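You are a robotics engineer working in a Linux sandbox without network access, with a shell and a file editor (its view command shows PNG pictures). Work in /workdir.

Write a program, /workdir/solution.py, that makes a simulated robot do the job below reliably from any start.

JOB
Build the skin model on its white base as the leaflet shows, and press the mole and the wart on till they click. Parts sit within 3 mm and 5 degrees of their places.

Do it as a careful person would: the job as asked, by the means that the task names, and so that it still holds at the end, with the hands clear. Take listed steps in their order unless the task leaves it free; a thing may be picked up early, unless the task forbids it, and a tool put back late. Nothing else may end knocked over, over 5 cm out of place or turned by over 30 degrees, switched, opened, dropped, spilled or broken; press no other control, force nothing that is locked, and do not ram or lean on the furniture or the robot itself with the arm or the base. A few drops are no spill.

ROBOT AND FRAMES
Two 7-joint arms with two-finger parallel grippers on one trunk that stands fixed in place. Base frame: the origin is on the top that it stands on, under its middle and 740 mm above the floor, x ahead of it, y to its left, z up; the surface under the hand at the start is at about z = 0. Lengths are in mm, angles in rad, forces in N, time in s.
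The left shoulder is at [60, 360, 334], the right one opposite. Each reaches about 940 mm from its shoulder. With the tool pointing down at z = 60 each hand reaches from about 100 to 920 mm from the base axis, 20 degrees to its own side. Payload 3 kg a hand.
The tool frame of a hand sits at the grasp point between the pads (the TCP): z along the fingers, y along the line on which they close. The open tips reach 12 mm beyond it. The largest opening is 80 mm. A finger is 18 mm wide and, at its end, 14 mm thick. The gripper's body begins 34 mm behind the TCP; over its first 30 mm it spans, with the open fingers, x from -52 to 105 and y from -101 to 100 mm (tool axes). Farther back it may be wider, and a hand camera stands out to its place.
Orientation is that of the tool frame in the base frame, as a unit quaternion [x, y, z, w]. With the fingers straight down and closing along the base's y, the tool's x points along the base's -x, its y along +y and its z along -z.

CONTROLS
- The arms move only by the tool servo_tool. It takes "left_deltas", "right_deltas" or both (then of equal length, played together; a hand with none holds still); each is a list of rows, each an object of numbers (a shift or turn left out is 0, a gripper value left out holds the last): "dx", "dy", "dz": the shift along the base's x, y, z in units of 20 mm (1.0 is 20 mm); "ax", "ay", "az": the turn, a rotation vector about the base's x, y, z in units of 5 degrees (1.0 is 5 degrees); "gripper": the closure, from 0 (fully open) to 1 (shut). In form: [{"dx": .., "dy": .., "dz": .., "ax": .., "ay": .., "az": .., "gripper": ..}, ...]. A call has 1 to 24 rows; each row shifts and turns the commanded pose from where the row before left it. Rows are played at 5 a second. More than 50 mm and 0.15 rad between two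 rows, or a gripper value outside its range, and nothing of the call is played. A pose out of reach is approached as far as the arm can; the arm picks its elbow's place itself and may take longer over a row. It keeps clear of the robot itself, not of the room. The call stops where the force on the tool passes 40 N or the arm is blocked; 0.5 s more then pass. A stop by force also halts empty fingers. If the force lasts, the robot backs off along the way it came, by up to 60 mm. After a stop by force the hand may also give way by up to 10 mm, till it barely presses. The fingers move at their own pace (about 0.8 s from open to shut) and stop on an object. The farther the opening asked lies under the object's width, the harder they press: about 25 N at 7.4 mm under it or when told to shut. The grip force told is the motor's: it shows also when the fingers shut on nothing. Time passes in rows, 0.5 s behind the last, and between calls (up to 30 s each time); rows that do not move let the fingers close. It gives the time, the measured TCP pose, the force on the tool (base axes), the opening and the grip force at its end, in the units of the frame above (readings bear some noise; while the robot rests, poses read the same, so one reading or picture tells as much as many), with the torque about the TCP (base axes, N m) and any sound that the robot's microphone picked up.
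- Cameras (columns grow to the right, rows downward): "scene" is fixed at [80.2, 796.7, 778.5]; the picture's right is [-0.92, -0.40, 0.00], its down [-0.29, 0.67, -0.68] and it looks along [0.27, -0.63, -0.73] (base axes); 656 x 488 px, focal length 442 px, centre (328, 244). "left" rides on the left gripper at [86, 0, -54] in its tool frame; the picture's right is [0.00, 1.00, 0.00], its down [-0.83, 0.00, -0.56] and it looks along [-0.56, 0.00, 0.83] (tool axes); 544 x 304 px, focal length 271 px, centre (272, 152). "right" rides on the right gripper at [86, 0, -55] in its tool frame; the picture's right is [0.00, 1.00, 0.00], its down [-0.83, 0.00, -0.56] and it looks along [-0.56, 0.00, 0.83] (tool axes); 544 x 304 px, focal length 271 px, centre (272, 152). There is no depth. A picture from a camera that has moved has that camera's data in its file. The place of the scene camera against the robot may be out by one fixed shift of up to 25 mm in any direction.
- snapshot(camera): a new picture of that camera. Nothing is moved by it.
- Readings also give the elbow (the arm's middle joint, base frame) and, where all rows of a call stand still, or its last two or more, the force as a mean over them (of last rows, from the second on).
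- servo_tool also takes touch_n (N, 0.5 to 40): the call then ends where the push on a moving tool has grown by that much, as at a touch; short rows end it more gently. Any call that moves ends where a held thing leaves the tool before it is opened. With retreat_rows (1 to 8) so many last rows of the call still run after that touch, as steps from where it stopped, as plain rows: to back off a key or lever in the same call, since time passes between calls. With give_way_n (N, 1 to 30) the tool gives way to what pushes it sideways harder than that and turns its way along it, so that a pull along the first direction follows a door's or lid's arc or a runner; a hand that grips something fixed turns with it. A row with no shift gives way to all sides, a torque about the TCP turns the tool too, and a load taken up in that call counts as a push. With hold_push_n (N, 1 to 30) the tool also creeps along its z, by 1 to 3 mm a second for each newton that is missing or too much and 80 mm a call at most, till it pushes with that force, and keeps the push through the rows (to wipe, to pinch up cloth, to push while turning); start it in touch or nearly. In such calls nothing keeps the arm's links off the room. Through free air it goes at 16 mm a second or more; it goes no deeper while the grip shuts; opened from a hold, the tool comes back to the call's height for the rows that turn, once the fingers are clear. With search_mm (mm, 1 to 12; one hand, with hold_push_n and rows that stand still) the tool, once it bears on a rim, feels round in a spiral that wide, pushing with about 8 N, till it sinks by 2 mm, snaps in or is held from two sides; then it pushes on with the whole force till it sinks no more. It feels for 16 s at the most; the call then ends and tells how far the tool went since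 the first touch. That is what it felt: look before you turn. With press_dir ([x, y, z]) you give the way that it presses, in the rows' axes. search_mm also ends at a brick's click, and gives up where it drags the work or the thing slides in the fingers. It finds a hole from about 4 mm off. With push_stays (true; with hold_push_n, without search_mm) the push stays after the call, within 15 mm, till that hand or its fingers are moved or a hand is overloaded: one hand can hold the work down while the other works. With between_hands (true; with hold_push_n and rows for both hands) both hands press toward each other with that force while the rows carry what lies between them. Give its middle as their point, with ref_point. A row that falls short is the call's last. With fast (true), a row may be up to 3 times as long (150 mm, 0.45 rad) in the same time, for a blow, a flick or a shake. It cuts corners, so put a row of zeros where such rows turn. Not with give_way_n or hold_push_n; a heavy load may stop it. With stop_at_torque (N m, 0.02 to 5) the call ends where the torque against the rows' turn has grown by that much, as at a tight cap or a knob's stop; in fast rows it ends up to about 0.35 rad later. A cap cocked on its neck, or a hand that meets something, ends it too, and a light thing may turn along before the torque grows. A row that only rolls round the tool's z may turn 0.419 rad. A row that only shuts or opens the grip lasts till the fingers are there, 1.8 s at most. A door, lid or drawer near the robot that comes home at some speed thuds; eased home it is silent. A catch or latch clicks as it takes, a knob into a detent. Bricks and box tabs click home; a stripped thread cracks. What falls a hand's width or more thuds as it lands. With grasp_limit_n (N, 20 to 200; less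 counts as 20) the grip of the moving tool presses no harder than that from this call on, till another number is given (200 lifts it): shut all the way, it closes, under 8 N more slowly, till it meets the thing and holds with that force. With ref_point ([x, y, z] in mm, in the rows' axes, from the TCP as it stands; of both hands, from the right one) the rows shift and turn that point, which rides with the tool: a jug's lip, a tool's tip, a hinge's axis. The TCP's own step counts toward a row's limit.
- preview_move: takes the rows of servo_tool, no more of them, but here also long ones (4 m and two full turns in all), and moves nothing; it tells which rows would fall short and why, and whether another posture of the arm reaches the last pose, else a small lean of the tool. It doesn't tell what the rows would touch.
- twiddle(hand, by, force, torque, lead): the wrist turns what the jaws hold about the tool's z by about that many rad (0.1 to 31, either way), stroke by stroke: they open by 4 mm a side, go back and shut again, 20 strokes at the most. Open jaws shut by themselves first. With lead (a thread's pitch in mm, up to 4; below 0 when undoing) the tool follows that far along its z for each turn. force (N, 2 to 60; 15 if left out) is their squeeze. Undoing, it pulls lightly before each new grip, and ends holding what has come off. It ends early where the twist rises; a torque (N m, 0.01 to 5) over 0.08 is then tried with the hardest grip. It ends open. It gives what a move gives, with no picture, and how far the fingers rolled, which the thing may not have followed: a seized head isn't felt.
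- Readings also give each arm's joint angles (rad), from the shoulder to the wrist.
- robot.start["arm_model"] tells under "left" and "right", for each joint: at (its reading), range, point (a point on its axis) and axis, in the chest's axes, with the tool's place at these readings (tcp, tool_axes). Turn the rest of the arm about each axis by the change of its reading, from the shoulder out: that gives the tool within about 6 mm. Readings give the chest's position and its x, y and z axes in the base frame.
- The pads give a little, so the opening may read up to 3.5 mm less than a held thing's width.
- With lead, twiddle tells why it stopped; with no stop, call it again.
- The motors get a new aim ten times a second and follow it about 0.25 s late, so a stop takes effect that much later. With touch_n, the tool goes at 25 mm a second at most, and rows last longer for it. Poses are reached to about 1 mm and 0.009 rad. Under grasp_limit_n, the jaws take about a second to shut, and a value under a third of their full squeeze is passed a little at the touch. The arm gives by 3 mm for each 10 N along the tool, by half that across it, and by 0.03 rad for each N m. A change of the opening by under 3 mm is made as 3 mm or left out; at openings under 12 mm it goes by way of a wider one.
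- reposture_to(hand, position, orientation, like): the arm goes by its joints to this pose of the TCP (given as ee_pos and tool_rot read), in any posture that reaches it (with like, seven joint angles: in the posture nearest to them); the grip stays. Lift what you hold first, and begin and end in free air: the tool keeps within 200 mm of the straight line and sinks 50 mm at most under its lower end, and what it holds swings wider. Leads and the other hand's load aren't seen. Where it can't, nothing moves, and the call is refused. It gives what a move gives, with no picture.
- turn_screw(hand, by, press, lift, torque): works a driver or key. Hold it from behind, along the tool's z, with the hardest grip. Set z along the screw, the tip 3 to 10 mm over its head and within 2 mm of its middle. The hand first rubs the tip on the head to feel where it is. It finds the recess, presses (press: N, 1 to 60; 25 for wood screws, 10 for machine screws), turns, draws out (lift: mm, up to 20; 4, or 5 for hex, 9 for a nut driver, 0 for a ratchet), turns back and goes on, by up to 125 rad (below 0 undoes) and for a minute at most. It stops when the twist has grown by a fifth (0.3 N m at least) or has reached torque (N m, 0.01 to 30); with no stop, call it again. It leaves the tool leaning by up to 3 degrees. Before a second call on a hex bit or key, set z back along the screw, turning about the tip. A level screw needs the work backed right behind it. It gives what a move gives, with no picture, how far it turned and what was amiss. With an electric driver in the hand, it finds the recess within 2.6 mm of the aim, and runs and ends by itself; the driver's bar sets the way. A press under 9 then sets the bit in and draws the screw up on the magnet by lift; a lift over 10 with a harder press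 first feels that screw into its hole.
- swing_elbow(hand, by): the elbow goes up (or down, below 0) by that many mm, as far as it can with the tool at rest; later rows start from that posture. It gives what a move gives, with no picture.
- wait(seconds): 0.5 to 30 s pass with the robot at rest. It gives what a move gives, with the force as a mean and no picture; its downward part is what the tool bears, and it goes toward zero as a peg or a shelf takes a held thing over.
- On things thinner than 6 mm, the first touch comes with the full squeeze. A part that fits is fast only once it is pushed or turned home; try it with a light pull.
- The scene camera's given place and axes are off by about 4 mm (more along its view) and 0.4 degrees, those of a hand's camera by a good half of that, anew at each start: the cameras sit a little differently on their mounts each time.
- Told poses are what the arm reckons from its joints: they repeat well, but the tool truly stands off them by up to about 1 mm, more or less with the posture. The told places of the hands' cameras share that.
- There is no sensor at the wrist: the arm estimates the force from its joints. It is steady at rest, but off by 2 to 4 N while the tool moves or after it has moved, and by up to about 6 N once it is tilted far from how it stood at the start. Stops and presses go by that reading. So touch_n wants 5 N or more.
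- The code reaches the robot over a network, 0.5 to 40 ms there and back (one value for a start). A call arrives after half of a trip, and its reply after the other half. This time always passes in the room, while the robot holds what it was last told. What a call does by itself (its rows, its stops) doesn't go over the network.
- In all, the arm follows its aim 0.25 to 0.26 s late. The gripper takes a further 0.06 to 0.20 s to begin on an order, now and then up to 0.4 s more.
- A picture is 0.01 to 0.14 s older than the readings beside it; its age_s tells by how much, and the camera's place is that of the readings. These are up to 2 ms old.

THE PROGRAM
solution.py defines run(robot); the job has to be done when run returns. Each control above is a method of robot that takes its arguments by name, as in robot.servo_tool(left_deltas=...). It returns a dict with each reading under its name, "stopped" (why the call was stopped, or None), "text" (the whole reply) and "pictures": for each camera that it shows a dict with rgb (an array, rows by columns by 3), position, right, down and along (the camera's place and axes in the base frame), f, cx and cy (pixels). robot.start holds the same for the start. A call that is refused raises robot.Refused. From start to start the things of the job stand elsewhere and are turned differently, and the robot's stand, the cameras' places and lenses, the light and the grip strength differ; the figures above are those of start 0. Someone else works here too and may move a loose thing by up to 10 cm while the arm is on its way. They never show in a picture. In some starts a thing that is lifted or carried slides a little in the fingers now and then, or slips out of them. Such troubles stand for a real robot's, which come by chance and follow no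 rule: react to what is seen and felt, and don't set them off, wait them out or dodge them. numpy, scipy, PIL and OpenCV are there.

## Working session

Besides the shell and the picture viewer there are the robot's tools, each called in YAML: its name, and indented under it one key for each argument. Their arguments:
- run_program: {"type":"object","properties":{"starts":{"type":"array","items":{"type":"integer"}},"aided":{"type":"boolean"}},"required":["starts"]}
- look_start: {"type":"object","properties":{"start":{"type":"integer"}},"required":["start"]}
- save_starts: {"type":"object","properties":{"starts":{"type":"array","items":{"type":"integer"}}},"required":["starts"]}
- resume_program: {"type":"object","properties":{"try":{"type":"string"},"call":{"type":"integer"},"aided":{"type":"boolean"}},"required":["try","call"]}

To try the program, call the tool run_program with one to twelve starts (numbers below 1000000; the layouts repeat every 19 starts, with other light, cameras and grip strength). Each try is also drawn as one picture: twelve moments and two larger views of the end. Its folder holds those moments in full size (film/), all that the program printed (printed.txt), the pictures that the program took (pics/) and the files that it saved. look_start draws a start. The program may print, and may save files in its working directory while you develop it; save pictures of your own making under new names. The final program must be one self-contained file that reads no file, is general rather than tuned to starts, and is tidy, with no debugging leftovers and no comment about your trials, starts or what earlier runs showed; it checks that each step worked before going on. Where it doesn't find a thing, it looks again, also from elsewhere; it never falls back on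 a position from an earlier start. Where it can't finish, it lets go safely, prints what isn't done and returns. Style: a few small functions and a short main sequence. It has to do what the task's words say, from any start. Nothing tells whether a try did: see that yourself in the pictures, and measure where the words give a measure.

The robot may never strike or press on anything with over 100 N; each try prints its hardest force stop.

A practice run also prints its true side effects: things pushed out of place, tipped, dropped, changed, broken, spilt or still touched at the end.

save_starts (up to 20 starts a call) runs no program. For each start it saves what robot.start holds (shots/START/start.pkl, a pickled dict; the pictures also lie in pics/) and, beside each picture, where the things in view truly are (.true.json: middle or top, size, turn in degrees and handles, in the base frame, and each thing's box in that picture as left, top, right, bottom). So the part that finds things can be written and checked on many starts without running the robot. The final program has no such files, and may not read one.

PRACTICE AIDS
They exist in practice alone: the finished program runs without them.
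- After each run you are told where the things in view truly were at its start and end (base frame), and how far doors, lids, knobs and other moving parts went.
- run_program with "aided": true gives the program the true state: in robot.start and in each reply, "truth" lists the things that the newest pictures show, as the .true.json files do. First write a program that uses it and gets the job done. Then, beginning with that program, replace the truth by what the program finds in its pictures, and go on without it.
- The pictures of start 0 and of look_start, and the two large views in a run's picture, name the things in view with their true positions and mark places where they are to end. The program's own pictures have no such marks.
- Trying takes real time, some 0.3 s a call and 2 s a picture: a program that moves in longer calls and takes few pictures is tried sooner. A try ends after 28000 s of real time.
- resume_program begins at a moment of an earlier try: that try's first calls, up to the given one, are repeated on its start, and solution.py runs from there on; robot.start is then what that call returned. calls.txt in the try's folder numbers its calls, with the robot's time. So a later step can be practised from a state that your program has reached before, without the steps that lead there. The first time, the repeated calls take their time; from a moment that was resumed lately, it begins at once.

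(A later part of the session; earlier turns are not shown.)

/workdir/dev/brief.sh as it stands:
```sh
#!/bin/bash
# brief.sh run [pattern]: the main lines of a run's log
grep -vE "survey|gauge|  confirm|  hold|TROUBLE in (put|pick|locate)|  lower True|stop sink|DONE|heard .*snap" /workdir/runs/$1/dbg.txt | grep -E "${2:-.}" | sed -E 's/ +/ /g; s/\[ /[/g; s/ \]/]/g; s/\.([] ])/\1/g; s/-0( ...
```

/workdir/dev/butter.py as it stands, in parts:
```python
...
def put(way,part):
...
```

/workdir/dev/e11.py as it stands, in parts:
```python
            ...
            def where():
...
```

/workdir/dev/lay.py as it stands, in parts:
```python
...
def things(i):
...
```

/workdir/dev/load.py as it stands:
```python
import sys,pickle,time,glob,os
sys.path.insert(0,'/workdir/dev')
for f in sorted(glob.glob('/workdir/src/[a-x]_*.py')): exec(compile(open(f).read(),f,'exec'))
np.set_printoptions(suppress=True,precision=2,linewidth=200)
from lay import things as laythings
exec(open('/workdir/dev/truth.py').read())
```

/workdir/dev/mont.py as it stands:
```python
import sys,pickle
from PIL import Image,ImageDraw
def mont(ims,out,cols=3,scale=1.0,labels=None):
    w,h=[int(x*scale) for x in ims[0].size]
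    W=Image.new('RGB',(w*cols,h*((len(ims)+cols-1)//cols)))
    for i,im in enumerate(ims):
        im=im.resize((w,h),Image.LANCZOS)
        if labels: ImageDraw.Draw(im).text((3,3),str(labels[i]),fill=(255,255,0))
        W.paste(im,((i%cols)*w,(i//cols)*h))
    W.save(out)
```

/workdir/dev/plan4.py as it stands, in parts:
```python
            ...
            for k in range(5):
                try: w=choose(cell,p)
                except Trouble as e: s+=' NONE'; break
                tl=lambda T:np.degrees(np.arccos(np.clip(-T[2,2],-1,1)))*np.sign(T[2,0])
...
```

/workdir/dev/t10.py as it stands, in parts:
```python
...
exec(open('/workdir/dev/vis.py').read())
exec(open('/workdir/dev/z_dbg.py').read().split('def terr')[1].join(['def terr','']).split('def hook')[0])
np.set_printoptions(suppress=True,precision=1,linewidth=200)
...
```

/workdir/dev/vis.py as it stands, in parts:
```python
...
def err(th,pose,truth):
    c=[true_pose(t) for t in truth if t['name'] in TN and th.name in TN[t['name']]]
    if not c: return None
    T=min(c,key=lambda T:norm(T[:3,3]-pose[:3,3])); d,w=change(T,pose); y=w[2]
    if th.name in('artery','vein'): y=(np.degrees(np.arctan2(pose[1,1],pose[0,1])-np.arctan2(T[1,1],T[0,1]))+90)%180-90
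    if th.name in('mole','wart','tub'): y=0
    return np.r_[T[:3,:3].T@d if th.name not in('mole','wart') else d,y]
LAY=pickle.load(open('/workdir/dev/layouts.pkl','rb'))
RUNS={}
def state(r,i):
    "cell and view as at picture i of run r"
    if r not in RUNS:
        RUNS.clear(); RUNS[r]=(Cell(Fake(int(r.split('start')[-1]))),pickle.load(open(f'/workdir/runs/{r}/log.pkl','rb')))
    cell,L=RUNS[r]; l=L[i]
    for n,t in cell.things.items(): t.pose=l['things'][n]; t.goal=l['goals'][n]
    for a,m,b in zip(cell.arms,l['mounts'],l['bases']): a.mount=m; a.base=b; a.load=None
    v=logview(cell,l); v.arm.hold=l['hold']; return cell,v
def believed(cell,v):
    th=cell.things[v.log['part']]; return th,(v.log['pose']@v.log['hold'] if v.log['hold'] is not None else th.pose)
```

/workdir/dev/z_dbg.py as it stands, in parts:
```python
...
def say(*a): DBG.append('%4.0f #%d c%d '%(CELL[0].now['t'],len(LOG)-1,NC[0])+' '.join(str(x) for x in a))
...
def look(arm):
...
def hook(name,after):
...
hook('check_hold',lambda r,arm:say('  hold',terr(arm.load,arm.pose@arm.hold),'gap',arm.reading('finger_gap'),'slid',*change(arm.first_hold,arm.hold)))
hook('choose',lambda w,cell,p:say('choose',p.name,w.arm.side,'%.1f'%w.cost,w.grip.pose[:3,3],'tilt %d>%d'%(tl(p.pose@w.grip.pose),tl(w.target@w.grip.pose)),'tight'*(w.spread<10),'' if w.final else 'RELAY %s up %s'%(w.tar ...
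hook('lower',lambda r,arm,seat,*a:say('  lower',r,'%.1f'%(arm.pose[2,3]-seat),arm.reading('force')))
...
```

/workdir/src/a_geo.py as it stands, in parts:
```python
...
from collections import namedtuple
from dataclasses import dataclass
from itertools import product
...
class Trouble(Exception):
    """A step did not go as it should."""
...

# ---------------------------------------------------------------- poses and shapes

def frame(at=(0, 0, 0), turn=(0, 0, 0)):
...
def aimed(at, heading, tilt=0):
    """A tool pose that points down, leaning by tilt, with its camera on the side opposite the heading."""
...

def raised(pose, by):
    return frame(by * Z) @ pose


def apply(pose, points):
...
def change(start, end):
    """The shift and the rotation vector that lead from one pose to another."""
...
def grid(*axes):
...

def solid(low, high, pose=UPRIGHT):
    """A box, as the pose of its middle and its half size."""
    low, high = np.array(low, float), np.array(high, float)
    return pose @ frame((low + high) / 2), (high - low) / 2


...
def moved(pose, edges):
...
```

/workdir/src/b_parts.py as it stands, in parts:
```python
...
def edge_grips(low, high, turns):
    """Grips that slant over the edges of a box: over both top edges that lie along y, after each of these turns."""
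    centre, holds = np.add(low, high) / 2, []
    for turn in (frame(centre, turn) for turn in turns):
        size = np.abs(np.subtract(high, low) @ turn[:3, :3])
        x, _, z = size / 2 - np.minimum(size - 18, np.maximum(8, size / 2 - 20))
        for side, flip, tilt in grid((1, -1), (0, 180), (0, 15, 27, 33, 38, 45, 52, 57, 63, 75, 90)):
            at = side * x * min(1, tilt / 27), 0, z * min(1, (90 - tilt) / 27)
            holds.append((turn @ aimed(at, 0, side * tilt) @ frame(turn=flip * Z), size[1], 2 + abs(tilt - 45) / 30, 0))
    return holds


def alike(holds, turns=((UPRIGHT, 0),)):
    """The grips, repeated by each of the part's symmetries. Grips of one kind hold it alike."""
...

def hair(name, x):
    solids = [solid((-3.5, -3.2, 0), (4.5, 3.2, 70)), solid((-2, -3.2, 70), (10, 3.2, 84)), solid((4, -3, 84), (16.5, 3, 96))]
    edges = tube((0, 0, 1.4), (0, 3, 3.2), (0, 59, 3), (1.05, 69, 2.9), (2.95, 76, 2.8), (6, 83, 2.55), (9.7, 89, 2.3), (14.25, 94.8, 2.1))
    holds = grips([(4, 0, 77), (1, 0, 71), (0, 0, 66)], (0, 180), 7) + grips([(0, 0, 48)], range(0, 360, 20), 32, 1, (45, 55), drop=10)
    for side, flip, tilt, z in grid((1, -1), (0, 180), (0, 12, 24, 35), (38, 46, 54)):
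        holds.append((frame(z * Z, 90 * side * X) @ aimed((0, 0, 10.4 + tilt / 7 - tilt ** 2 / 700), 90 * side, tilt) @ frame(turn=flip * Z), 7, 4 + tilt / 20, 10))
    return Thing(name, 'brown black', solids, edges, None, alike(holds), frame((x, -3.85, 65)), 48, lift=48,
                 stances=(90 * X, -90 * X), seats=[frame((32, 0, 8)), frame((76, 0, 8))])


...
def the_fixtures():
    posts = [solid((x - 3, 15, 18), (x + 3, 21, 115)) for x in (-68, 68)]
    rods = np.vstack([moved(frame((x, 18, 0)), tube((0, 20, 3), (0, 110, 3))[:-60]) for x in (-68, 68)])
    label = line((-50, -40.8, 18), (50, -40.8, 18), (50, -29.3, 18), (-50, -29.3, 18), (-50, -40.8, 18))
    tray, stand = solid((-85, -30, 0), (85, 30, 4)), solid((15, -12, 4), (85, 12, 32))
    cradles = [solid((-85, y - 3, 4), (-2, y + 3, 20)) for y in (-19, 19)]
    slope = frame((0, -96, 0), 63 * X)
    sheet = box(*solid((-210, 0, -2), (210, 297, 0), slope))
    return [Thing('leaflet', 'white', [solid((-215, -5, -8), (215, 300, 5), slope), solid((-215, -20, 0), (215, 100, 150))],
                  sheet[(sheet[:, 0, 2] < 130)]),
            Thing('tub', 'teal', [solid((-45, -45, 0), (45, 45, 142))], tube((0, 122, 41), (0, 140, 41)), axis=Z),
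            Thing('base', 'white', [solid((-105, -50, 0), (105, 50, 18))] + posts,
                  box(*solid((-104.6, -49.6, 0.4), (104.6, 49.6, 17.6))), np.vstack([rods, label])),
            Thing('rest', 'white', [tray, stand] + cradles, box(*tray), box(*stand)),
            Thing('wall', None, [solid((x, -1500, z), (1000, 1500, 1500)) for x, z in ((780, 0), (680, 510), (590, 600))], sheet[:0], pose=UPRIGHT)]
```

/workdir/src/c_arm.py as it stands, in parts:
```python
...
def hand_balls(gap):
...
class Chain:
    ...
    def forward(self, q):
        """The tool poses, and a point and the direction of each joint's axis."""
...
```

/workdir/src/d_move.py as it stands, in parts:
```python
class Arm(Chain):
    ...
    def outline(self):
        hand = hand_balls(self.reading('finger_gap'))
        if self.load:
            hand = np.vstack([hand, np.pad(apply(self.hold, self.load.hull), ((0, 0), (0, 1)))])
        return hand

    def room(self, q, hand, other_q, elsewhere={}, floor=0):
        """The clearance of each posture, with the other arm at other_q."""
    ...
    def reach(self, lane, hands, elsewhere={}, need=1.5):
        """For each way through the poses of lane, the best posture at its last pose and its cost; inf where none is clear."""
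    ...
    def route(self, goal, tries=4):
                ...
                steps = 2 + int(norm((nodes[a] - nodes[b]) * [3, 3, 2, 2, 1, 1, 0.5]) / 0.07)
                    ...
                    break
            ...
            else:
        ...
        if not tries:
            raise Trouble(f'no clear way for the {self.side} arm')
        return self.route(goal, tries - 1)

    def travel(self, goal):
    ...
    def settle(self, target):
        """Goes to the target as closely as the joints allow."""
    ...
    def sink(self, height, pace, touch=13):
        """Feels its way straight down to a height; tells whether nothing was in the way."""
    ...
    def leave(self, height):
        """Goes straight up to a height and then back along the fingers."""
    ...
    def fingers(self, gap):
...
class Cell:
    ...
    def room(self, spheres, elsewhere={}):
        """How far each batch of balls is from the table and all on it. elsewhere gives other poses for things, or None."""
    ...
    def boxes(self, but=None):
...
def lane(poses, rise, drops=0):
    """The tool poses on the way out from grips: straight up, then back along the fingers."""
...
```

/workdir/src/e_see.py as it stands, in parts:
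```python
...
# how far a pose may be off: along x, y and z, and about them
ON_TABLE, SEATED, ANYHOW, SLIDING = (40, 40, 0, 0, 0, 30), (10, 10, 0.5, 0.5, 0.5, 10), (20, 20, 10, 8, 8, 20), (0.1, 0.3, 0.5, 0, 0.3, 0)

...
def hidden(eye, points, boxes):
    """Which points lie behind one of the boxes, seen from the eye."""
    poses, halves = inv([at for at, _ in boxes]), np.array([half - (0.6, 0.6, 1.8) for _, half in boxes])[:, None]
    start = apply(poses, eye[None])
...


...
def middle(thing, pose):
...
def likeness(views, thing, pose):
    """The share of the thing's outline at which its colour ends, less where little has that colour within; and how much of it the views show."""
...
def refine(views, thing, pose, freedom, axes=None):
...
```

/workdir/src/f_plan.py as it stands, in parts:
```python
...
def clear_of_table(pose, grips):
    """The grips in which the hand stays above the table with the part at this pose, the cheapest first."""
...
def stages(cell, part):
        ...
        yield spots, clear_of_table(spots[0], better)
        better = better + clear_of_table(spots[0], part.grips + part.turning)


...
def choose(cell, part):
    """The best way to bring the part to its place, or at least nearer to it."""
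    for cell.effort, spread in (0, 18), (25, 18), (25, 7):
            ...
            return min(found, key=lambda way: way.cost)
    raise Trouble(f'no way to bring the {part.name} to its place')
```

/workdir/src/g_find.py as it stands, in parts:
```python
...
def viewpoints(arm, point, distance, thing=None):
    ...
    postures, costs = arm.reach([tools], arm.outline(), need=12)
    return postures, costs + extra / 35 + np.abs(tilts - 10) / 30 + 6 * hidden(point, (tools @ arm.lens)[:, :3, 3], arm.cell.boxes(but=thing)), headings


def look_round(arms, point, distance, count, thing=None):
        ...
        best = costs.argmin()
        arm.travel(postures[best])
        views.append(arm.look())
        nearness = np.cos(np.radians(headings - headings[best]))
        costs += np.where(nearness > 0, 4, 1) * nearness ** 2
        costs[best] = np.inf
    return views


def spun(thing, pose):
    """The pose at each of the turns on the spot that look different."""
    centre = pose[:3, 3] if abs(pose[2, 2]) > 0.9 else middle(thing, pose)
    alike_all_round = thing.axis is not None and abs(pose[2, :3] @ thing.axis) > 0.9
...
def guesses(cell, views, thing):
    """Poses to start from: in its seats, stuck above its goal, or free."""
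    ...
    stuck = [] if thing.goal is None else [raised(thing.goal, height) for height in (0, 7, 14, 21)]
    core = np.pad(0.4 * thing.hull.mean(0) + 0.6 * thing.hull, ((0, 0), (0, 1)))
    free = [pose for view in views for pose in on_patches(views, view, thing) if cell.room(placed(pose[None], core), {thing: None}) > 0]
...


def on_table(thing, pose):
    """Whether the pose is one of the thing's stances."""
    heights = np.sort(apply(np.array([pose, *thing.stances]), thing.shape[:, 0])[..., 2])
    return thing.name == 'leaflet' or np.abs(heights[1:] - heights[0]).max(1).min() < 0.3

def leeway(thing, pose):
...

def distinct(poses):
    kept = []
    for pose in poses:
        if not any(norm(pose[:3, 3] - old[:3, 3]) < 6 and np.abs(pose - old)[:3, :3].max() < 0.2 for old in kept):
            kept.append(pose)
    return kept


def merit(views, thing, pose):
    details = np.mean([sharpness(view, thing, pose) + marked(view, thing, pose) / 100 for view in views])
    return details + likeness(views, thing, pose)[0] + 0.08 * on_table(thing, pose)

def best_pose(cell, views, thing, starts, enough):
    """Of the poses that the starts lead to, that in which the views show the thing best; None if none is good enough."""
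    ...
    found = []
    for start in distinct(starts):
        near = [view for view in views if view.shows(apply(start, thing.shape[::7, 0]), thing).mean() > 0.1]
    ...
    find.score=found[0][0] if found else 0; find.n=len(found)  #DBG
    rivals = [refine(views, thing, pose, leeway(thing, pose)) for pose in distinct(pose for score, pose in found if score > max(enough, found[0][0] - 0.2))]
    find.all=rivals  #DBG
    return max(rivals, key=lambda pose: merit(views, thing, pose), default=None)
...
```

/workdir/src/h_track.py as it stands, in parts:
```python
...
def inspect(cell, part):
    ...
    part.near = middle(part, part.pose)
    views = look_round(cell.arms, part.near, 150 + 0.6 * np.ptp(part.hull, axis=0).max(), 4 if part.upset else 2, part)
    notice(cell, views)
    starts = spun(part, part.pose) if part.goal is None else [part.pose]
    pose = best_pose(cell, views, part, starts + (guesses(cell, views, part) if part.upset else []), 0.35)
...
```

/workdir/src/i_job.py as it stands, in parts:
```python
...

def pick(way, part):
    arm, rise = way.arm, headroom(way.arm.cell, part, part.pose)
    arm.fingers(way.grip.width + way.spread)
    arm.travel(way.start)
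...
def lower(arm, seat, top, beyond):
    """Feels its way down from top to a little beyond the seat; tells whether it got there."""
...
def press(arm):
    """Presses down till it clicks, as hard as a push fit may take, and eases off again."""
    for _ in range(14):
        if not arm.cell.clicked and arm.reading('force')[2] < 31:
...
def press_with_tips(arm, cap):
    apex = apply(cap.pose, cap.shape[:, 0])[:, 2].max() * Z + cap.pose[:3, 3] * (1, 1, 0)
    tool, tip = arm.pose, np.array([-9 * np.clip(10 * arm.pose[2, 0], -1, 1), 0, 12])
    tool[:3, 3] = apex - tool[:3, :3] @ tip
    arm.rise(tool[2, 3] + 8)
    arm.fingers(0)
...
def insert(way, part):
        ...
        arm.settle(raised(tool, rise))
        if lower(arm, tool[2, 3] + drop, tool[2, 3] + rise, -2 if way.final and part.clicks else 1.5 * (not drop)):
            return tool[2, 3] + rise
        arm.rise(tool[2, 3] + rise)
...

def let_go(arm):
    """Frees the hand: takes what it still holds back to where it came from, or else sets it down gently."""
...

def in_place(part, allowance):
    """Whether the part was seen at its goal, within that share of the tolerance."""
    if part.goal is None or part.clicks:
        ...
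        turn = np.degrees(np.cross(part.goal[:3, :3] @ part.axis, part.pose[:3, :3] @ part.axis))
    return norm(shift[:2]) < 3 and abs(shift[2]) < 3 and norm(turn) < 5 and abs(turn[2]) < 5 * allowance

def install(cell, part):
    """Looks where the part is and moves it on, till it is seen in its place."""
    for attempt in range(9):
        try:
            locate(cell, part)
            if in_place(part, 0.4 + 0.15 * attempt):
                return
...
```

```bash
cd /workdir; export OMP_NUM_THREADS=1; sed -i 's/product(\[.*\],(0,1.8))/product([(10,10,.5,1.5,1.5,10),(10,10,.5,2.5,2.5,10),(10,10,.2,1,1,10)],(0,))/' dev/t15.py; python dev/t15.py; dev/brief.sh 023_start5 | awk '/dermis|TROUBLE|BUTTER/' | head -12; dev/brief.sh 023_start15 | sed -n '/BUTTER dermis/,/follicle/p' | head -24;  dev/brief.sh 023_start17 | sed -n '/BUTTER dermis/,/follicle/p' | head -20
```

```text
(False, 0) 29 yaw rms 0.89 max 2.4 tilt err -0.5 +- 0.3
(False, 1) 29 yaw rms 0.94 max 3.0 tilt err -0.4 +- 0.3
(False, 2) 29 yaw rms 0.89 max 2.0 tilt err -0.7 +- 0.4
(True, 0) 22 yaw rms 2.05 max 4.6 tilt err -0.5 +- 0.5
(True, 1) 22 yaw rms 2.51 max 4.9 tilt err -0.3 +- 0.8
(True, 2) 22 yaw rms 2.01 max 4.0 tilt err -1.1 +- 0.5
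#37 BUTTER fat [229.4 210.5 78.7]
#57 BUTTER artery [298.4 -55.1 128.9]
#77 BUTTER vein [314.6 -137.2 162.2]
#95 inspect dermis True 0.81 [527.4 -317.1 22] err [-0.6 1.9 0 -0.2] tilt 0/0
#95 choose dermis right 3.6 [-20 0 34] tilt 0>0 
#99 BUTTER dermis [288.5 -53.1 176.1]
#106 inspect dermis True 0.75 [61.8 -55.8 22] up [0 0 1] err [-0.2 0.2 0 -0.4] tilt 0/0 off goal [-220.7 -6.1 -48.2] [0 -0.1 -19.1]
#106 choose dermis right 10.0 [20 0 42] tilt 24>24 RELAY [450 0 0] up [0 0 1]
#110 inspect dermis True 0.68 [62.1 -55.9 22] up [0 0 1] err [0.1 0.1 0 -0.3] tilt 0/0 off goal [-220.4 -6.2 -48.2] [0 -0.1 -19]
#110 choose dermis right 10.1 [20 0 42] tilt 24>24 RELAY [450 0 0] up [0 0 1]
#114 inspect dermis True 0.69 [62.2 -55.9 22] up [0 0 1] err [0.2 0.1 0 -0.4] tilt 0/0 off goal [-220.3 -6.3 -48.2] [0 -0.1 -19.1]
#114 choose dermis right 10.1 [20 0 42] tilt 24>24 RELAY [450 0 0] up [0 0 1]
#107 BUTTER dermis [273.4 190.9 186.9]
#114 inspect dermis True 0.83 [149.3 133.4 25.4] up [0 -1 0] err [0.3 0.4 0.4 0] tilt 90/88 off goal [-142.2 -137.1 -23.4] [-53 76.3 54
#114 choose dermis right 6.6 [0 -17 22] tilt 1>90 RELAY [300 -272 80] up [-1 0 0]
#119 heard thud
#123 inspect dermis False 0.59 [435.4 -104.9 41.9] up [0.1 0.9 0.4] err [-0.6 1.1 0.9 0] tilt 63/63
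#130 inspect dermis True 0.79 [436.2 -105.8 42.1] up [0.1 0.9 0.5] err [0.2 0.2 1.1 0] tilt 63/63
#130 choose dermis left 6.3 [-20 17 22] tilt 47>-57 RELAY [300 72 80] up [-1 0 0]
#133 TROUBLE in confirm the dermis has moved
#137 inspect dermis True 0.82 [427.2 -103.8 31.9] up [0.1 -0.1 1] err [0.2 0.2 -0.1 0.7] tilt 9/9
#137 choose dermis right 6.4 [-20 0 36] tilt -38>-32 RELAY [450 -350 0] up [0 0 1]
#146 inspect dermis True 0.83 [448.7 -349.1 22] up [0 0 1] err [-0.3 -0.1 0 0.9] tilt 0/0
#146 choose dermis right 3.9 [-20 0 34] tilt 0>0 
#153 inspect dermis True 0.72 [283.6 250.2 69.7] err [-0.4 0.2 -0.3 1.1] tilt 0/0 off goal [-0.3 0.2 -0.5] [-0.1 0.3 0.5]
#155 inspect left follicle True 0.80 [492.8 416.9 17] err [0.1 0.4 0 0.5] tilt 0/0
#112 BUTTER dermis [276.7 77.1 150.4]
#119 inspect dermis True 0.79 [319.6 82.7 25.2] up [0 -1 0] err [-0.4 0.7 0.2 0] tilt 90/90 off goal [25.4 -148.4 -22.8] [48.2 80.3 -48
#119 choose dermis left 4.6 [-20 -17 22] tilt -44>45 RELAY [234.4 -115.6 80] up [-1 0 0]
#128 inspect dermis True 0.88 [250.3 -99.4 80] up [-1 0 0] err [-0.7 -0.4 0 0] tilt 90/90
#128 choose dermis right 5.2 [20 0 34] tilt 90>0 
#132 stop put stopped (right hand): the held thing left the tool; the commanded pose is now the measured one [(array([303.7, -9.4, 170.
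#139 inspect dermis True 0.87 [157 -89.4 22] up [0 0 1] err [0 -0.4 0 0.2] tilt 0/0 off goal [-126.9 -339.9 -48.1] [0 -0.1 131.1]
#139 choose dermis right 5.7 [20 0 34] tilt 0>0 
#146 inspect dermis True 0.70 [283.8 250.8 70.4] err [-0.2 0.8 0.4 0.2] tilt 0/1 off goal [-0.4 0.4 0.3] [0.3 0.6 0.1]
#148 inspect left follicle True 0.80 [411.7 184.2 17] err [-0.3 0.4 0 -0.8] tilt 0/0
```

```bash
cd /workdir; export OMP_NUM_THREADS=1; sed -i 's/(10, 10, 0.5, 0.5, 0.5, 10)/(10, 10, 0.5, 1, 1, 10)/' src/e_see.py; grep -E " #11[4-9] " runs/023_start15/dbg.txt | sed -E 's/ +/ /g' | cut -c1-150; grep -E " #1(2[89]|3[012]) " runs/023_start17/dbg.txt | sed -E 's/ +/ /g' | cut -c1-250;  python dev/show.py 023_start15:117,118,119,120+023_start17:131,132 0 0 3
```

```text
 697 #114 c403 inspect dermis True 0.83 [149.3 133.4 25.4] up [-0. -1. 0.] err [0.3 0.4 0.4 0. ] tilt 90/88 off goal [-142.2 -137.1 -23.4] [-53. 76.3 
 697 #114 c403 choose dermis right 6.6 [ 0. -17. 22.] tilt 1>90 RELAY [ 300. -272. 80.] up [-1. 0. 0.]
 722 #115 c409 confirm err [0.8 0.4 0.4 0. ] tilt 90/88
 724 #116 c411 confirm err [ 0.2 -0.1 0.4 0. ] tilt 90/88
 729 #117 c416 confirm err [0.1 0.3 0.4 0. ] tilt 90/88
 742 #119 c426 hold err [ -0.4 -17.1 -0.1 0. ] tilt 90/90 gap 9.9 slid [-0.1 -0. 0.1] [-0. -0. 0.]
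 750 #119 c430 lower True -0.5 [-3.4 -2.1 3.5]
 760 #119 c436 heard thud
 734 #128 c454 inspect dermis True 0.88 [250.3 -99.4 80. ] up [-1. 0. 0.] err [-0.7 -0.4 0. 0. ] tilt 90/90
 734 #128 c454 choose dermis right 5.2 [20. 0. 34.] tilt 90>0 
 769 #129 c462 confirm err [-0.6 0.5 0. 0. ] tilt 90/90
 771 #130 c464 confirm err [-0.6 0.3 0. 0. ] tilt 90/90
 775 #131 c468 confirm err [-0.8 0.3 0. 0. ] tilt 90/90
 782 #132 c473 stop put stopped (right hand): the held thing left the tool; the commanded pose is now the measured one [(array([303.7, -9.4, 170.9]), array([0.6, 2.4, 2.3]))]
 782 #132 c473 TROUBLE in put the right arm stopped: stopped (right hand): the held thing left the tool; the commanded pose is now the measured one
```

View /workdir/v/m.png

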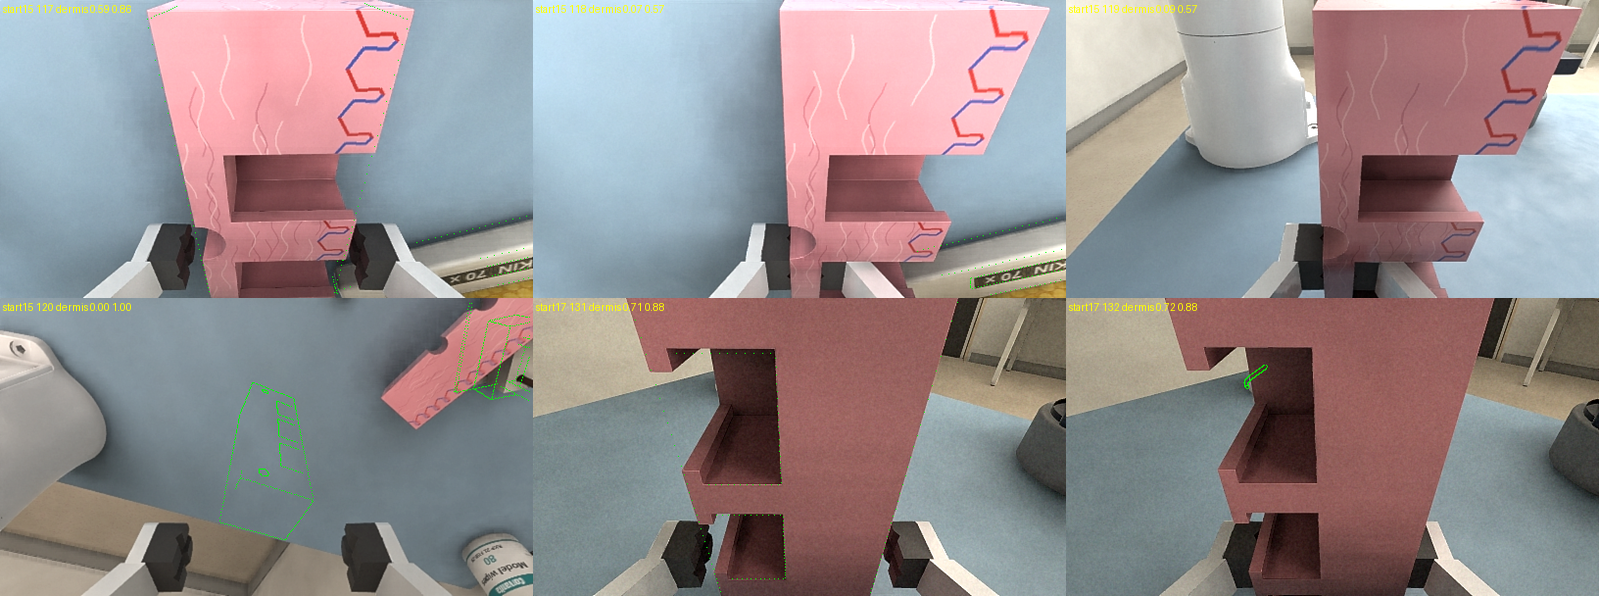

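```bash
cd /workdir; export OMP_NUM_THREADS=1; grep -E " #3(3[0-9]|4[0-9]|5[0-9]) " runs/023_start15/dbg.txt | sed -E 's/ +/ /g; s/\[ /[/g; s/ \]/]/g; s/\.([] ])/\1/g' | cut -c1-150 | grep -v confirm | head -24; grep -E " #1(0[6-9]) " runs/023_start5/dbg.txt | cut -c1-120 | head -5
```

```text
2150 #336 c1229 inspect right hair True 0.93 [469.3 84.6 3.2] up [0 1 0] err [0.6 -0.4 0.2 0] tilt 90/90 off goal [153 -101.7 -62] [109.4 -30.4 109.1]
2150 #336 c1229 choose right hair left 7.8 [0 13 54] tilt -24>66 RELAY [272.5 209.8 65.2] up [-0 -0 1]
2187 #341 c1246 hold err [1.1 -2.2 2.1 0.3] tilt 1/1 gap 4.9 slid [-0.3 0.1 -1.9] [0 0 0]
2197 #341 c1252 lower True 1.2 [-2 -0.2 1.5]
2222 #345 c1267 inspect right hair True 0.72 [271.6 209.8 115.5] up [0.1 0 1] err [-1.1 -1 0.2 0.4] tilt 5/8
2222 #345 c1267 choose right hair right 2.8 [4 0 77] tilt 8>0 
2252 #350 c1283 hold err [-0.7 -0.6 0 -0.2] tilt 4/0 gap 5.2 slid [-0.1 0.1 -0.1] [0 -0.1 -0]
2257 #350 c1286 stop sink stopped in row 5 (right hand): the force on the tool changed by as much as was asked; the commanded pose now l [(array([273.
2257 #350 c1286 lower False 39.7 [-2 0.7 -0.2]
2259 #351 c1289 hold err [-0.1 0 -0.3 2.4] tilt 2/0 gap 5.2 slid [0.1 0.3 -0.1] [0 0.1 -0]
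2270 #351 c1295 lower True -0.0 [-2.8 0.2 2.4]
2281 #353 c1302 inspect right hair True 0.73 [273.5 206 115.1] err [0.5 -0.6 -0.8 0.6] tilt 4/1 off goal [1 -0.6 0.1] [0.5 0.2 -1]
2281 #353 c1302 DONE right hair
2295 #355 c1310 inspect mole True 0.87 [344.9 618.2 10] err [0.9 0.2 -0 0] tilt 0/0
2295 #355 c1310 choose mole left 5.7 [0 0 20] tilt -22>-22 
2315 #359 c1323 BUTTER mole [359 633.3 75]
 642 #106 c390 inspect dermis True 0.75 [ 61.8 -55.8  22. ] up [0. 0. 1.] err [-0.2  0.2  0.  -0.4] tilt 0/0 off goal [-
 642 #106 c390 choose dermis right 10.0 [20.  0. 42.] tilt 24>24  RELAY [450.   0.   0.] up [-0.  0.  1.]
 660 #106 c393 TROUBLE in pick no clear way for the right arm
```

```bash
cd /workdir; export OMP_NUM_THREADS=1; cat > /tmp/ed.py <<'E'
def sub(f,a,b,n=1):
    p=f'/workdir/src/{f}.py'; s=open(p).read(); assert s.count(a)>=1,(f,a); assert n!=1 or s.count(a)==1,(f,a,'many'); open(p,'w').write(s.replace(a,b))
E
cat > /tmp/e1.py <<'E'
exec(open('/tmp/ed.py').read())
sub('b_parts','''after each of these turns."""''','''after each of these turns.

    A long box is taken 20 mm off its middle, where the dermis has a wall between its pockets.
    """''')
sub('b_parts',"at = side * x * min(1, tilt / 27), 0,","at = side * x * min(1, tilt / 27 + size[0] // 100), 0,")
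sub('b_parts',"cradles = [solid((-85, y - 3, 4), (-2, y + 3, 20)) for y in (-19, 19)]","cradles = [solid((x - 10, y - 3, 4), (x + 10, y + 3, 17)) for x, y in grid((-66, -21), (-19, 19))]")
sub('b_parts','''def hair(name, x):''','''def pinches(sides, tilts, zs):
    """Grips with the very tips on a hair that lies on one of its sides."""
    return [(frame(z * Z, 90 * side * X) @ aimed((0, 0, 10.4 + abs(tilt) / 7 - tilt ** 2 / 700), 90 * side, tilt) @ frame(turn=flip * Z), 7, 4 + abs(tilt) / 20, 10)
            for side, flip, tilt, z in grid(sides, (0, 180), tilts, zs)]


def hair(name, x):''')
sub('b_parts','''    for side, flip, tilt, z in grid((1, -1), (0, 180), (0, 12, 24, 35), (38, 46, 54)):
        holds.append((frame(z * Z, 90 * side * X) @ aimed((0, 0, 10.4 + tilt / 7 - tilt ** 2 / 700), 90 * side, tilt) @ frame(turn=flip * Z), 7, 4 + tilt / 20, 10))
''','''    holds += pinches((1, -1), (0, 12, 24, 35), (38, 46, 54))
    turning = alike(pinches([1], (0, 25, -25, 45, -45), range(6, 67, 10)), [(frame(turn=roll * Z), 0) for roll in range(0, 360, 20)])
''')
sub('b_parts',"stances=(90 * X, -90 * X), seats=","stances=(90 * X, -90 * X), turning=turning, seats=")
sub('a_geo','''def raised(pose, by):''','''def touching(tool, point):
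    """The tool pose, shifted so that the lowest edge of the shut fingers lies on the point."""
    return frame(point - apply(tool, np.array([[-9 * np.clip(10 * tool[2, 0], -1, 1), 0, 12]]))[0]) @ tool


def raised(pose, by):''')
sub('a_geo','''# ---------------------------------------------------------------- poses''','''class NoWay(Trouble):
    """An arm can't get to a posture without touching something."""


# ---------------------------------------------------------------- poses''')
sub('a_geo','''def solid(low''','''def dots(points):
    return np.pad(points, ((0, 0), (0, 1)))


def solid(low''')
sub('d_move',"np.pad(apply(self.hold, self.load.hull), ((0, 0), (0, 1)))","dots(apply(self.hold, self.load.hull))")
sub('d_move','''            raise Trouble(f'no clear way for the {self.side} arm')''','''            self.setbacks.append(self.forward(goal[None])[0][0])
            raise NoWay(f'the {self.side} arm has no clear way')''')
sub('e_see',"(0.6, 0.6, 1.8)","(0.6, 0.6, 2.8)")
sub('f_plan',"better = better + clear_of_table(spots[0], part.grips + part.turning)","better = better + clear_of_table(spots[0], part.grips + part.turning * on_table(part, spots[0]))")
sub('f_plan','''    """The best way to bring the part to its place, or at least nearer to it."""''','''    """The best way to bring the part to its place, or at least nearer to it; None where no grip reaches it."""''')
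sub('f_plan','''    raise Trouble(f'no way to bring the {part.name} to its place')''','''    return None


def openings(cell, part):
    """Shifts by which the part can slide, those that lead most into the open first."""
    body, centre, found = dots(apply(part.pose, part.shape[::3, 0]) + 3 * Z), middle(part, part.pose) * (1, 1, 0), []
    for heading, length in grid(range(0, 360, 15), (50, 110)):
        shift = length * frame(turn=heading * Z)[:3, 0]
        if cell.room(body + dots(np.linspace(0.1 * shift, shift, 10))[:, None], {part: None}).min() > 0:
            space = cell.room(dots(centre + shift + np.outer((45, 120), Z))[:, None], {part: None}).sum()
            found.append((space - norm(centre + shift - 400 * X) / 4 + cell.random.uniform(0, 15), shift))
    return [shift for _, shift in sorted(found, key=lambda entry: -entry[0])]


def choose_drag(cell, part):
    """An arm, its posture and the tool pose with which the shut fingers can draw the part along by its top, and the shift."""
    points, along, normals, _ = moved(part.pose, part.shape).swapaxes(0, 1)
    tops = cell.random.permutation(points[~along.any(1) & (normals[:, 2] > 0.9)])[:12]
    tools = np.array([touching(aimed(top, heading, tilt), top) for top in tops for heading, tilt in grid(range(0, 360, 15), (0, 20, 40))])
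    for shift in openings(cell, part)[:12] if len(tops) else []:
        poses = [*lane(frame(shift) @ tools, 25)[::-1], frame(shift / 2) @ tools, *lane(tools, 25)]
        postures, costs = zip(*(arm.reach(poses, hand_balls(0), {part: None}) for arm in cell.arms))
        costs = costs + norm(tools[:, :2, 3] - points.mean(0)[:2] - shift[:2] / 5, axis=1) / 15 + 8 * tools[:, 2, 2]
        side, best = np.unravel_index(costs.argmin(), costs.shape)
        if costs[side, best] < np.inf:
            return cell.arms[side], postures[side][best], tools[best], shift
    raise Trouble(f'no hand gets at the {part.name}')''')
sub('g_find','''    return postures, costs + extra / 35 + np.abs(tilts - 10) / 30 + 6 * hidden(point, (tools @ arm.lens)[:, :3, 3], arm.cell.boxes(but=thing)), headings''',
'''    costs += extra / 35 + np.abs(tilts - (-15 if thing and thing.upset else 10)) / 30  # a fallen part's stance shows best from low down
    return postures, costs + 6 * hidden(point, (tools @ arm.lens)[:, :3, 3], arm.cell.boxes(but=thing)), headings''')
sub('g_find','''        arm.travel(postures[best])
        views.append(arm.look())
        nearness = np.cos(np.radians(headings - headings[best]))
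        costs += np.where(nearness > 0, 4, 1) * nearness ** 2
        costs[best] = np.inf
''','''        costs[best] = np.inf
        with suppress(NoWay):
            arm.travel(postures[best])
            views.append(arm.look())
            nearness = np.cos(np.radians(headings - headings[best]))
            costs += np.where(nearness > 0, 4, 1) * nearness ** 2
''')
sub('a_geo',"from dataclasses","from contextlib import suppress\nfrom dataclasses")
sub('g_find',"core = np.pad(0.4 * thing.hull.mean(0) + 0.6 * thing.hull, ((0, 0), (0, 1)))","core = dots(0.4 * thing.hull.mean(0) + 0.6 * thing.hull)")
sub('g_find','''def distinct(poses):
    kept = []
    for pose in poses:
        if not any(norm(pose[:3, 3] - old[:3, 3]) < 6 and np.abs(pose - old)[:3, :3].max() < 0.2 for old in kept):
            kept.append(pose)
    return kept
''','''def distinct(thing, poses):
    """The poses without those that are much like an earlier one."""
    kept = {True: [], False: []}
    for pose in poses:
        group = kept[on_table(thing, pose)]
        if not any(norm(pose[:3, 3] - old[:3, 3]) < 6 and np.abs(pose - old)[:3, :3].max() < 0.2 for old in group):
            group.append(pose)
    return kept[True] + kept[False]
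''')
sub('g_find',"or np.abs(heights[1:] - heights[0]).max(1).min() < 0.3","or bool(np.abs(heights[1:] - heights[0]).max(1).min() < 0.3)")
sub('g_find','''    return details + likeness(views, thing, pose)[0] + 0.08 * on_table(thing, pose)''','''    adrift = abs(views[0].arm.cell.room(dots(apply(pose, thing.shape[:, 0]))[None], {thing: None})[0])  # sunk in the table, or in mid-air
    return details + likeness(views, thing, pose)[0] + 0.08 * on_table(thing, pose) - 0.05 * min(adrift, 4) * thing.upset''')
sub('g_find',"distinct(starts)","distinct(thing, starts)")
sub('g_find',"""    rivals = [refine(views, thing, pose, leeway(thing, pose)) for pose in distinct(pose for score, pose in found if score > max(enough, found[0][0] - 0.2))]
""","""    good = [pose for score, pose in found if score > max(enough, found[0][0] - (0.4 if thing.upset else 0.2))]
    rivals = [refine(views, thing, pose, leeway(thing, pose)) for pose in distinct(thing, good)]
""")
sub('h_track',"4 if part.upset else 2, part)","4 if part.upset or part.goal is not None and 'hair' in part.name else 2, part)")
sub('h_track',"if part.goal is None else [part.pose]","if part.goal is None else [part.goal, part.pose]")
sub('i_job','''    tool, tip = arm.pose, np.array([-9 * np.clip(10 * arm.pose[2, 0], -1, 1), 0, 12])
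    tool[:3, 3] = apex - tool[:3, :3] @ tip
''','''    tool = touching(arm.pose, apex)
''')
sub('i_job','''        if lower(arm, tool[2, 3] + drop, tool[2, 3] + rise, -2 if way.final and part.clicks else 1.5 * (not drop)):
''','''        if lower(arm, tool[2, 3] + drop, tool[2, 3] + rise, -2 if way.final and part.clicks else 1.5 * (not drop)) or not (way.final or drop):
''')
sub('i_job','''def let_go(arm):''','''def drag(cell, part):
    """Draws a part that no grip reaches into the open, with the shut fingers on top of it."""
    arm, posture, tool, shift = choose_drag(cell, part)
    arm.fingers(0)
    arm.travel(posture)
    arm.settle(raised(tool, 25))
    arm.sink(tool[2, 3] + 4, 2.5)
    arm.sink(tool[2, 3] - 5, 0.5, 7)
    start, part.upset = arm.pose, True
    arm.shift(shift, pace=4, touch_n=18)
    part.pose = frame(change(start, arm.pose)[0] * (1, 1, 0)) @ part.pose
    arm.leave(tool[2, 3] + 25)


def let_go(arm):''')
sub('i_job','''def in_place(part, allowance):
    """Whether the part was seen at its goal, within that share of the tolerance."""''','''def in_place(part, slack):
    """Whether the part was seen at its goal. The angles are known less well than the place, and are given some slack."""''')
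sub('i_job',"abs(shift[2]) < 3 and norm(turn) < 5 and abs(turn[2]) < 5 * allowance","shift[2] < 3 and norm(turn) < 5 + slack and abs(turn[2]) < 3.5 + slack")
sub('i_job',"range(9)","range(14)")
sub('i_job',"in_place(part, 0.4 + 0.15 * attempt)","in_place(part, 0.5 + attempt / 10)")
sub('i_job','''            pick(way, part)
            put(way, part)
''','''            if way is None:
                drag(cell, part)
                continue
            pick(way, part)
            put(way, part)
''')
E
python /tmp/e1.py; python - <<'E'
s=open('/workdir/dev/z_dbg.py').read()
s=s.replace("hook('choose',lambda w,cell,p:say(","hook('choose_drag',lambda r,cell,p:say('DRAG',p.name,r[0].side,r[2][:3,3],'tilt %d'%tl(r[2]),r[3]))\nhook('choose',lambda w,cell,p:say('choose',p.name,None) if w is None else say(")
open('/workdir/dev/z_dbg.py','w').write(s)
for f in ('plan3','plan4'):
    s=open(f'/workdir/dev/{f}.py').read()
    s=s.replace("try: w=choose(cell,p)\n                except Trouble as e:","w=choose(cell,p)\n                if w is None:")
    open(f'/workdir/dev/{f}.py','w').write(s)
E
python dev/t14.py 023_start3:311,325,363+023_start17:179 2 & cat > dev/t18.py <<'E'
# planning at a logged moment: t18.py run:i,...
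exec(open('/workdir/dev/vis.py').read())
np.set_printoptions(suppress=True,precision=0,linewidth=200)
tl=lambda T:np.degrees(np.arccos(np.clip(-T[2,2],-1,1)))*np.sign(T[2,0])
for spec in sys.argv[1].split('+'):
  r,ii=spec.split(':')
  for i in map(int,ii.split(',')):
    views=[state(r,k)[1] for k in range(i-3,i+1)]; cell=RUNS[r][0]; p=cell.things[views[0].log['part']]; p.upset=True; t0=time.time()
    for a in cell.arms: cell.now[a.side+'_joint angles']=a.parked
    p.pose=best_pose(cell,views,p,spun(p,p.pose)+guesses(cell,views,p),0.35); s=f'{r[4:]} {i} {p.name} {middle(p,p.pose)} ({time.time()-t0:.0f}s)'
    for k in range(6):
        w=choose(cell,p)
        if w is None:
            try: arm,q,tool,shift=choose_drag(cell,p)
            except Trouble: s+=' NONE'; break
            s+=f' | DRAG {arm.side[0]} {tl(tool):.0f} {shift[:2]}'; p.pose=frame(shift)@p.pose; continue
        s+=' | %s%s %.1f %s %d>%d'%(w.arm.side[0],'!'*(w.spread<10),w.cost,w.grip.pose[:3,3],tl(p.pose@w.grip.pose),tl(w.target@w.grip.pose))
        if w.final: break
        s+=' up%s z%d'%(w.target[2,:3].round().astype(int),w.target[2,3]); p.pose=w.target
    print(s,'%.0fs'%(time.time()-t0),flush=True)
E
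timeout 560 python dev/t18.py 023_start3:226,274+023_start15:295+023_start17:288; wait
```

```text
023_start3 311 best score 0.88 21
   up[-1.  0.  0.] z10.8 m1.83(s0.87 k-3 l0.90) True
   up[0. 0. 1.] z10.0 m1.82(s0.78 k0 l0.95) True
023_start3 325 best score 0.84 19
   up[-1.  0.  0.] z10.8 m1.78(s0.88 k-2 l0.85) True
   up[-1.  0.  0.] z10.8 m1.77(s0.83 k-5 l0.92) True
023_start3 363 best score 0.87 24
   up[-0.  0. -1.] z6.0 m1.98(s0.99 k12 l0.79) True
   up[-1.  0.  0.] z10.8 m1.78(s0.80 k-4 l0.94) True
023_start17 179 best score 0.90 180
   up[ 0.  0. -1.] z17.0 m1.73(s0.73 k6 l0.86) True
   up[0. 0. 1.] z17.0 m1.73(s0.73 k6 l0.86) True
start3 226 left hair [ 484. -225.   11.] (7s) | l 7.9 [  8. -10.   6.] 25>25 up[ 1 -1  0] z3 | l 8.1 [  8. -10.  56.] 25>-65 up[0 0 1] z65 | r 2.8 [ 4.  0. 77.] 0>0 30s
start3 274 right hair [ 444. -235.    3.] (7s) | DRAG r 20 [-55.  95.] | l 8.4 [ 0. 13. 54.] 24>-66 up[0 0 1] z64 | r 2.6 [ 4.  0. 77.] 0>0 36s
start15 295 left hair [333. 159.   3.] (3s) | DRAG r 0 [  -0. -110.] | r 8.3 [  0. -13.  54.] -24>66 up[0 0 1] z8 | r 2.6 [ 4.  0. 77.] 0>0 17s
start17 288 skin [398. 249.   7.] (14s) | DRAG r 0 [  28. -106.] | r 5.0 [-20.  -0.  -4.] 38>-52 up[-1  0  0] z80 | l 6.0 [ 0.  0. 20.] 90>0 up[0 0 1] z0 | r 3.3 [ 0.  0. 20.] 0>0 62s
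```

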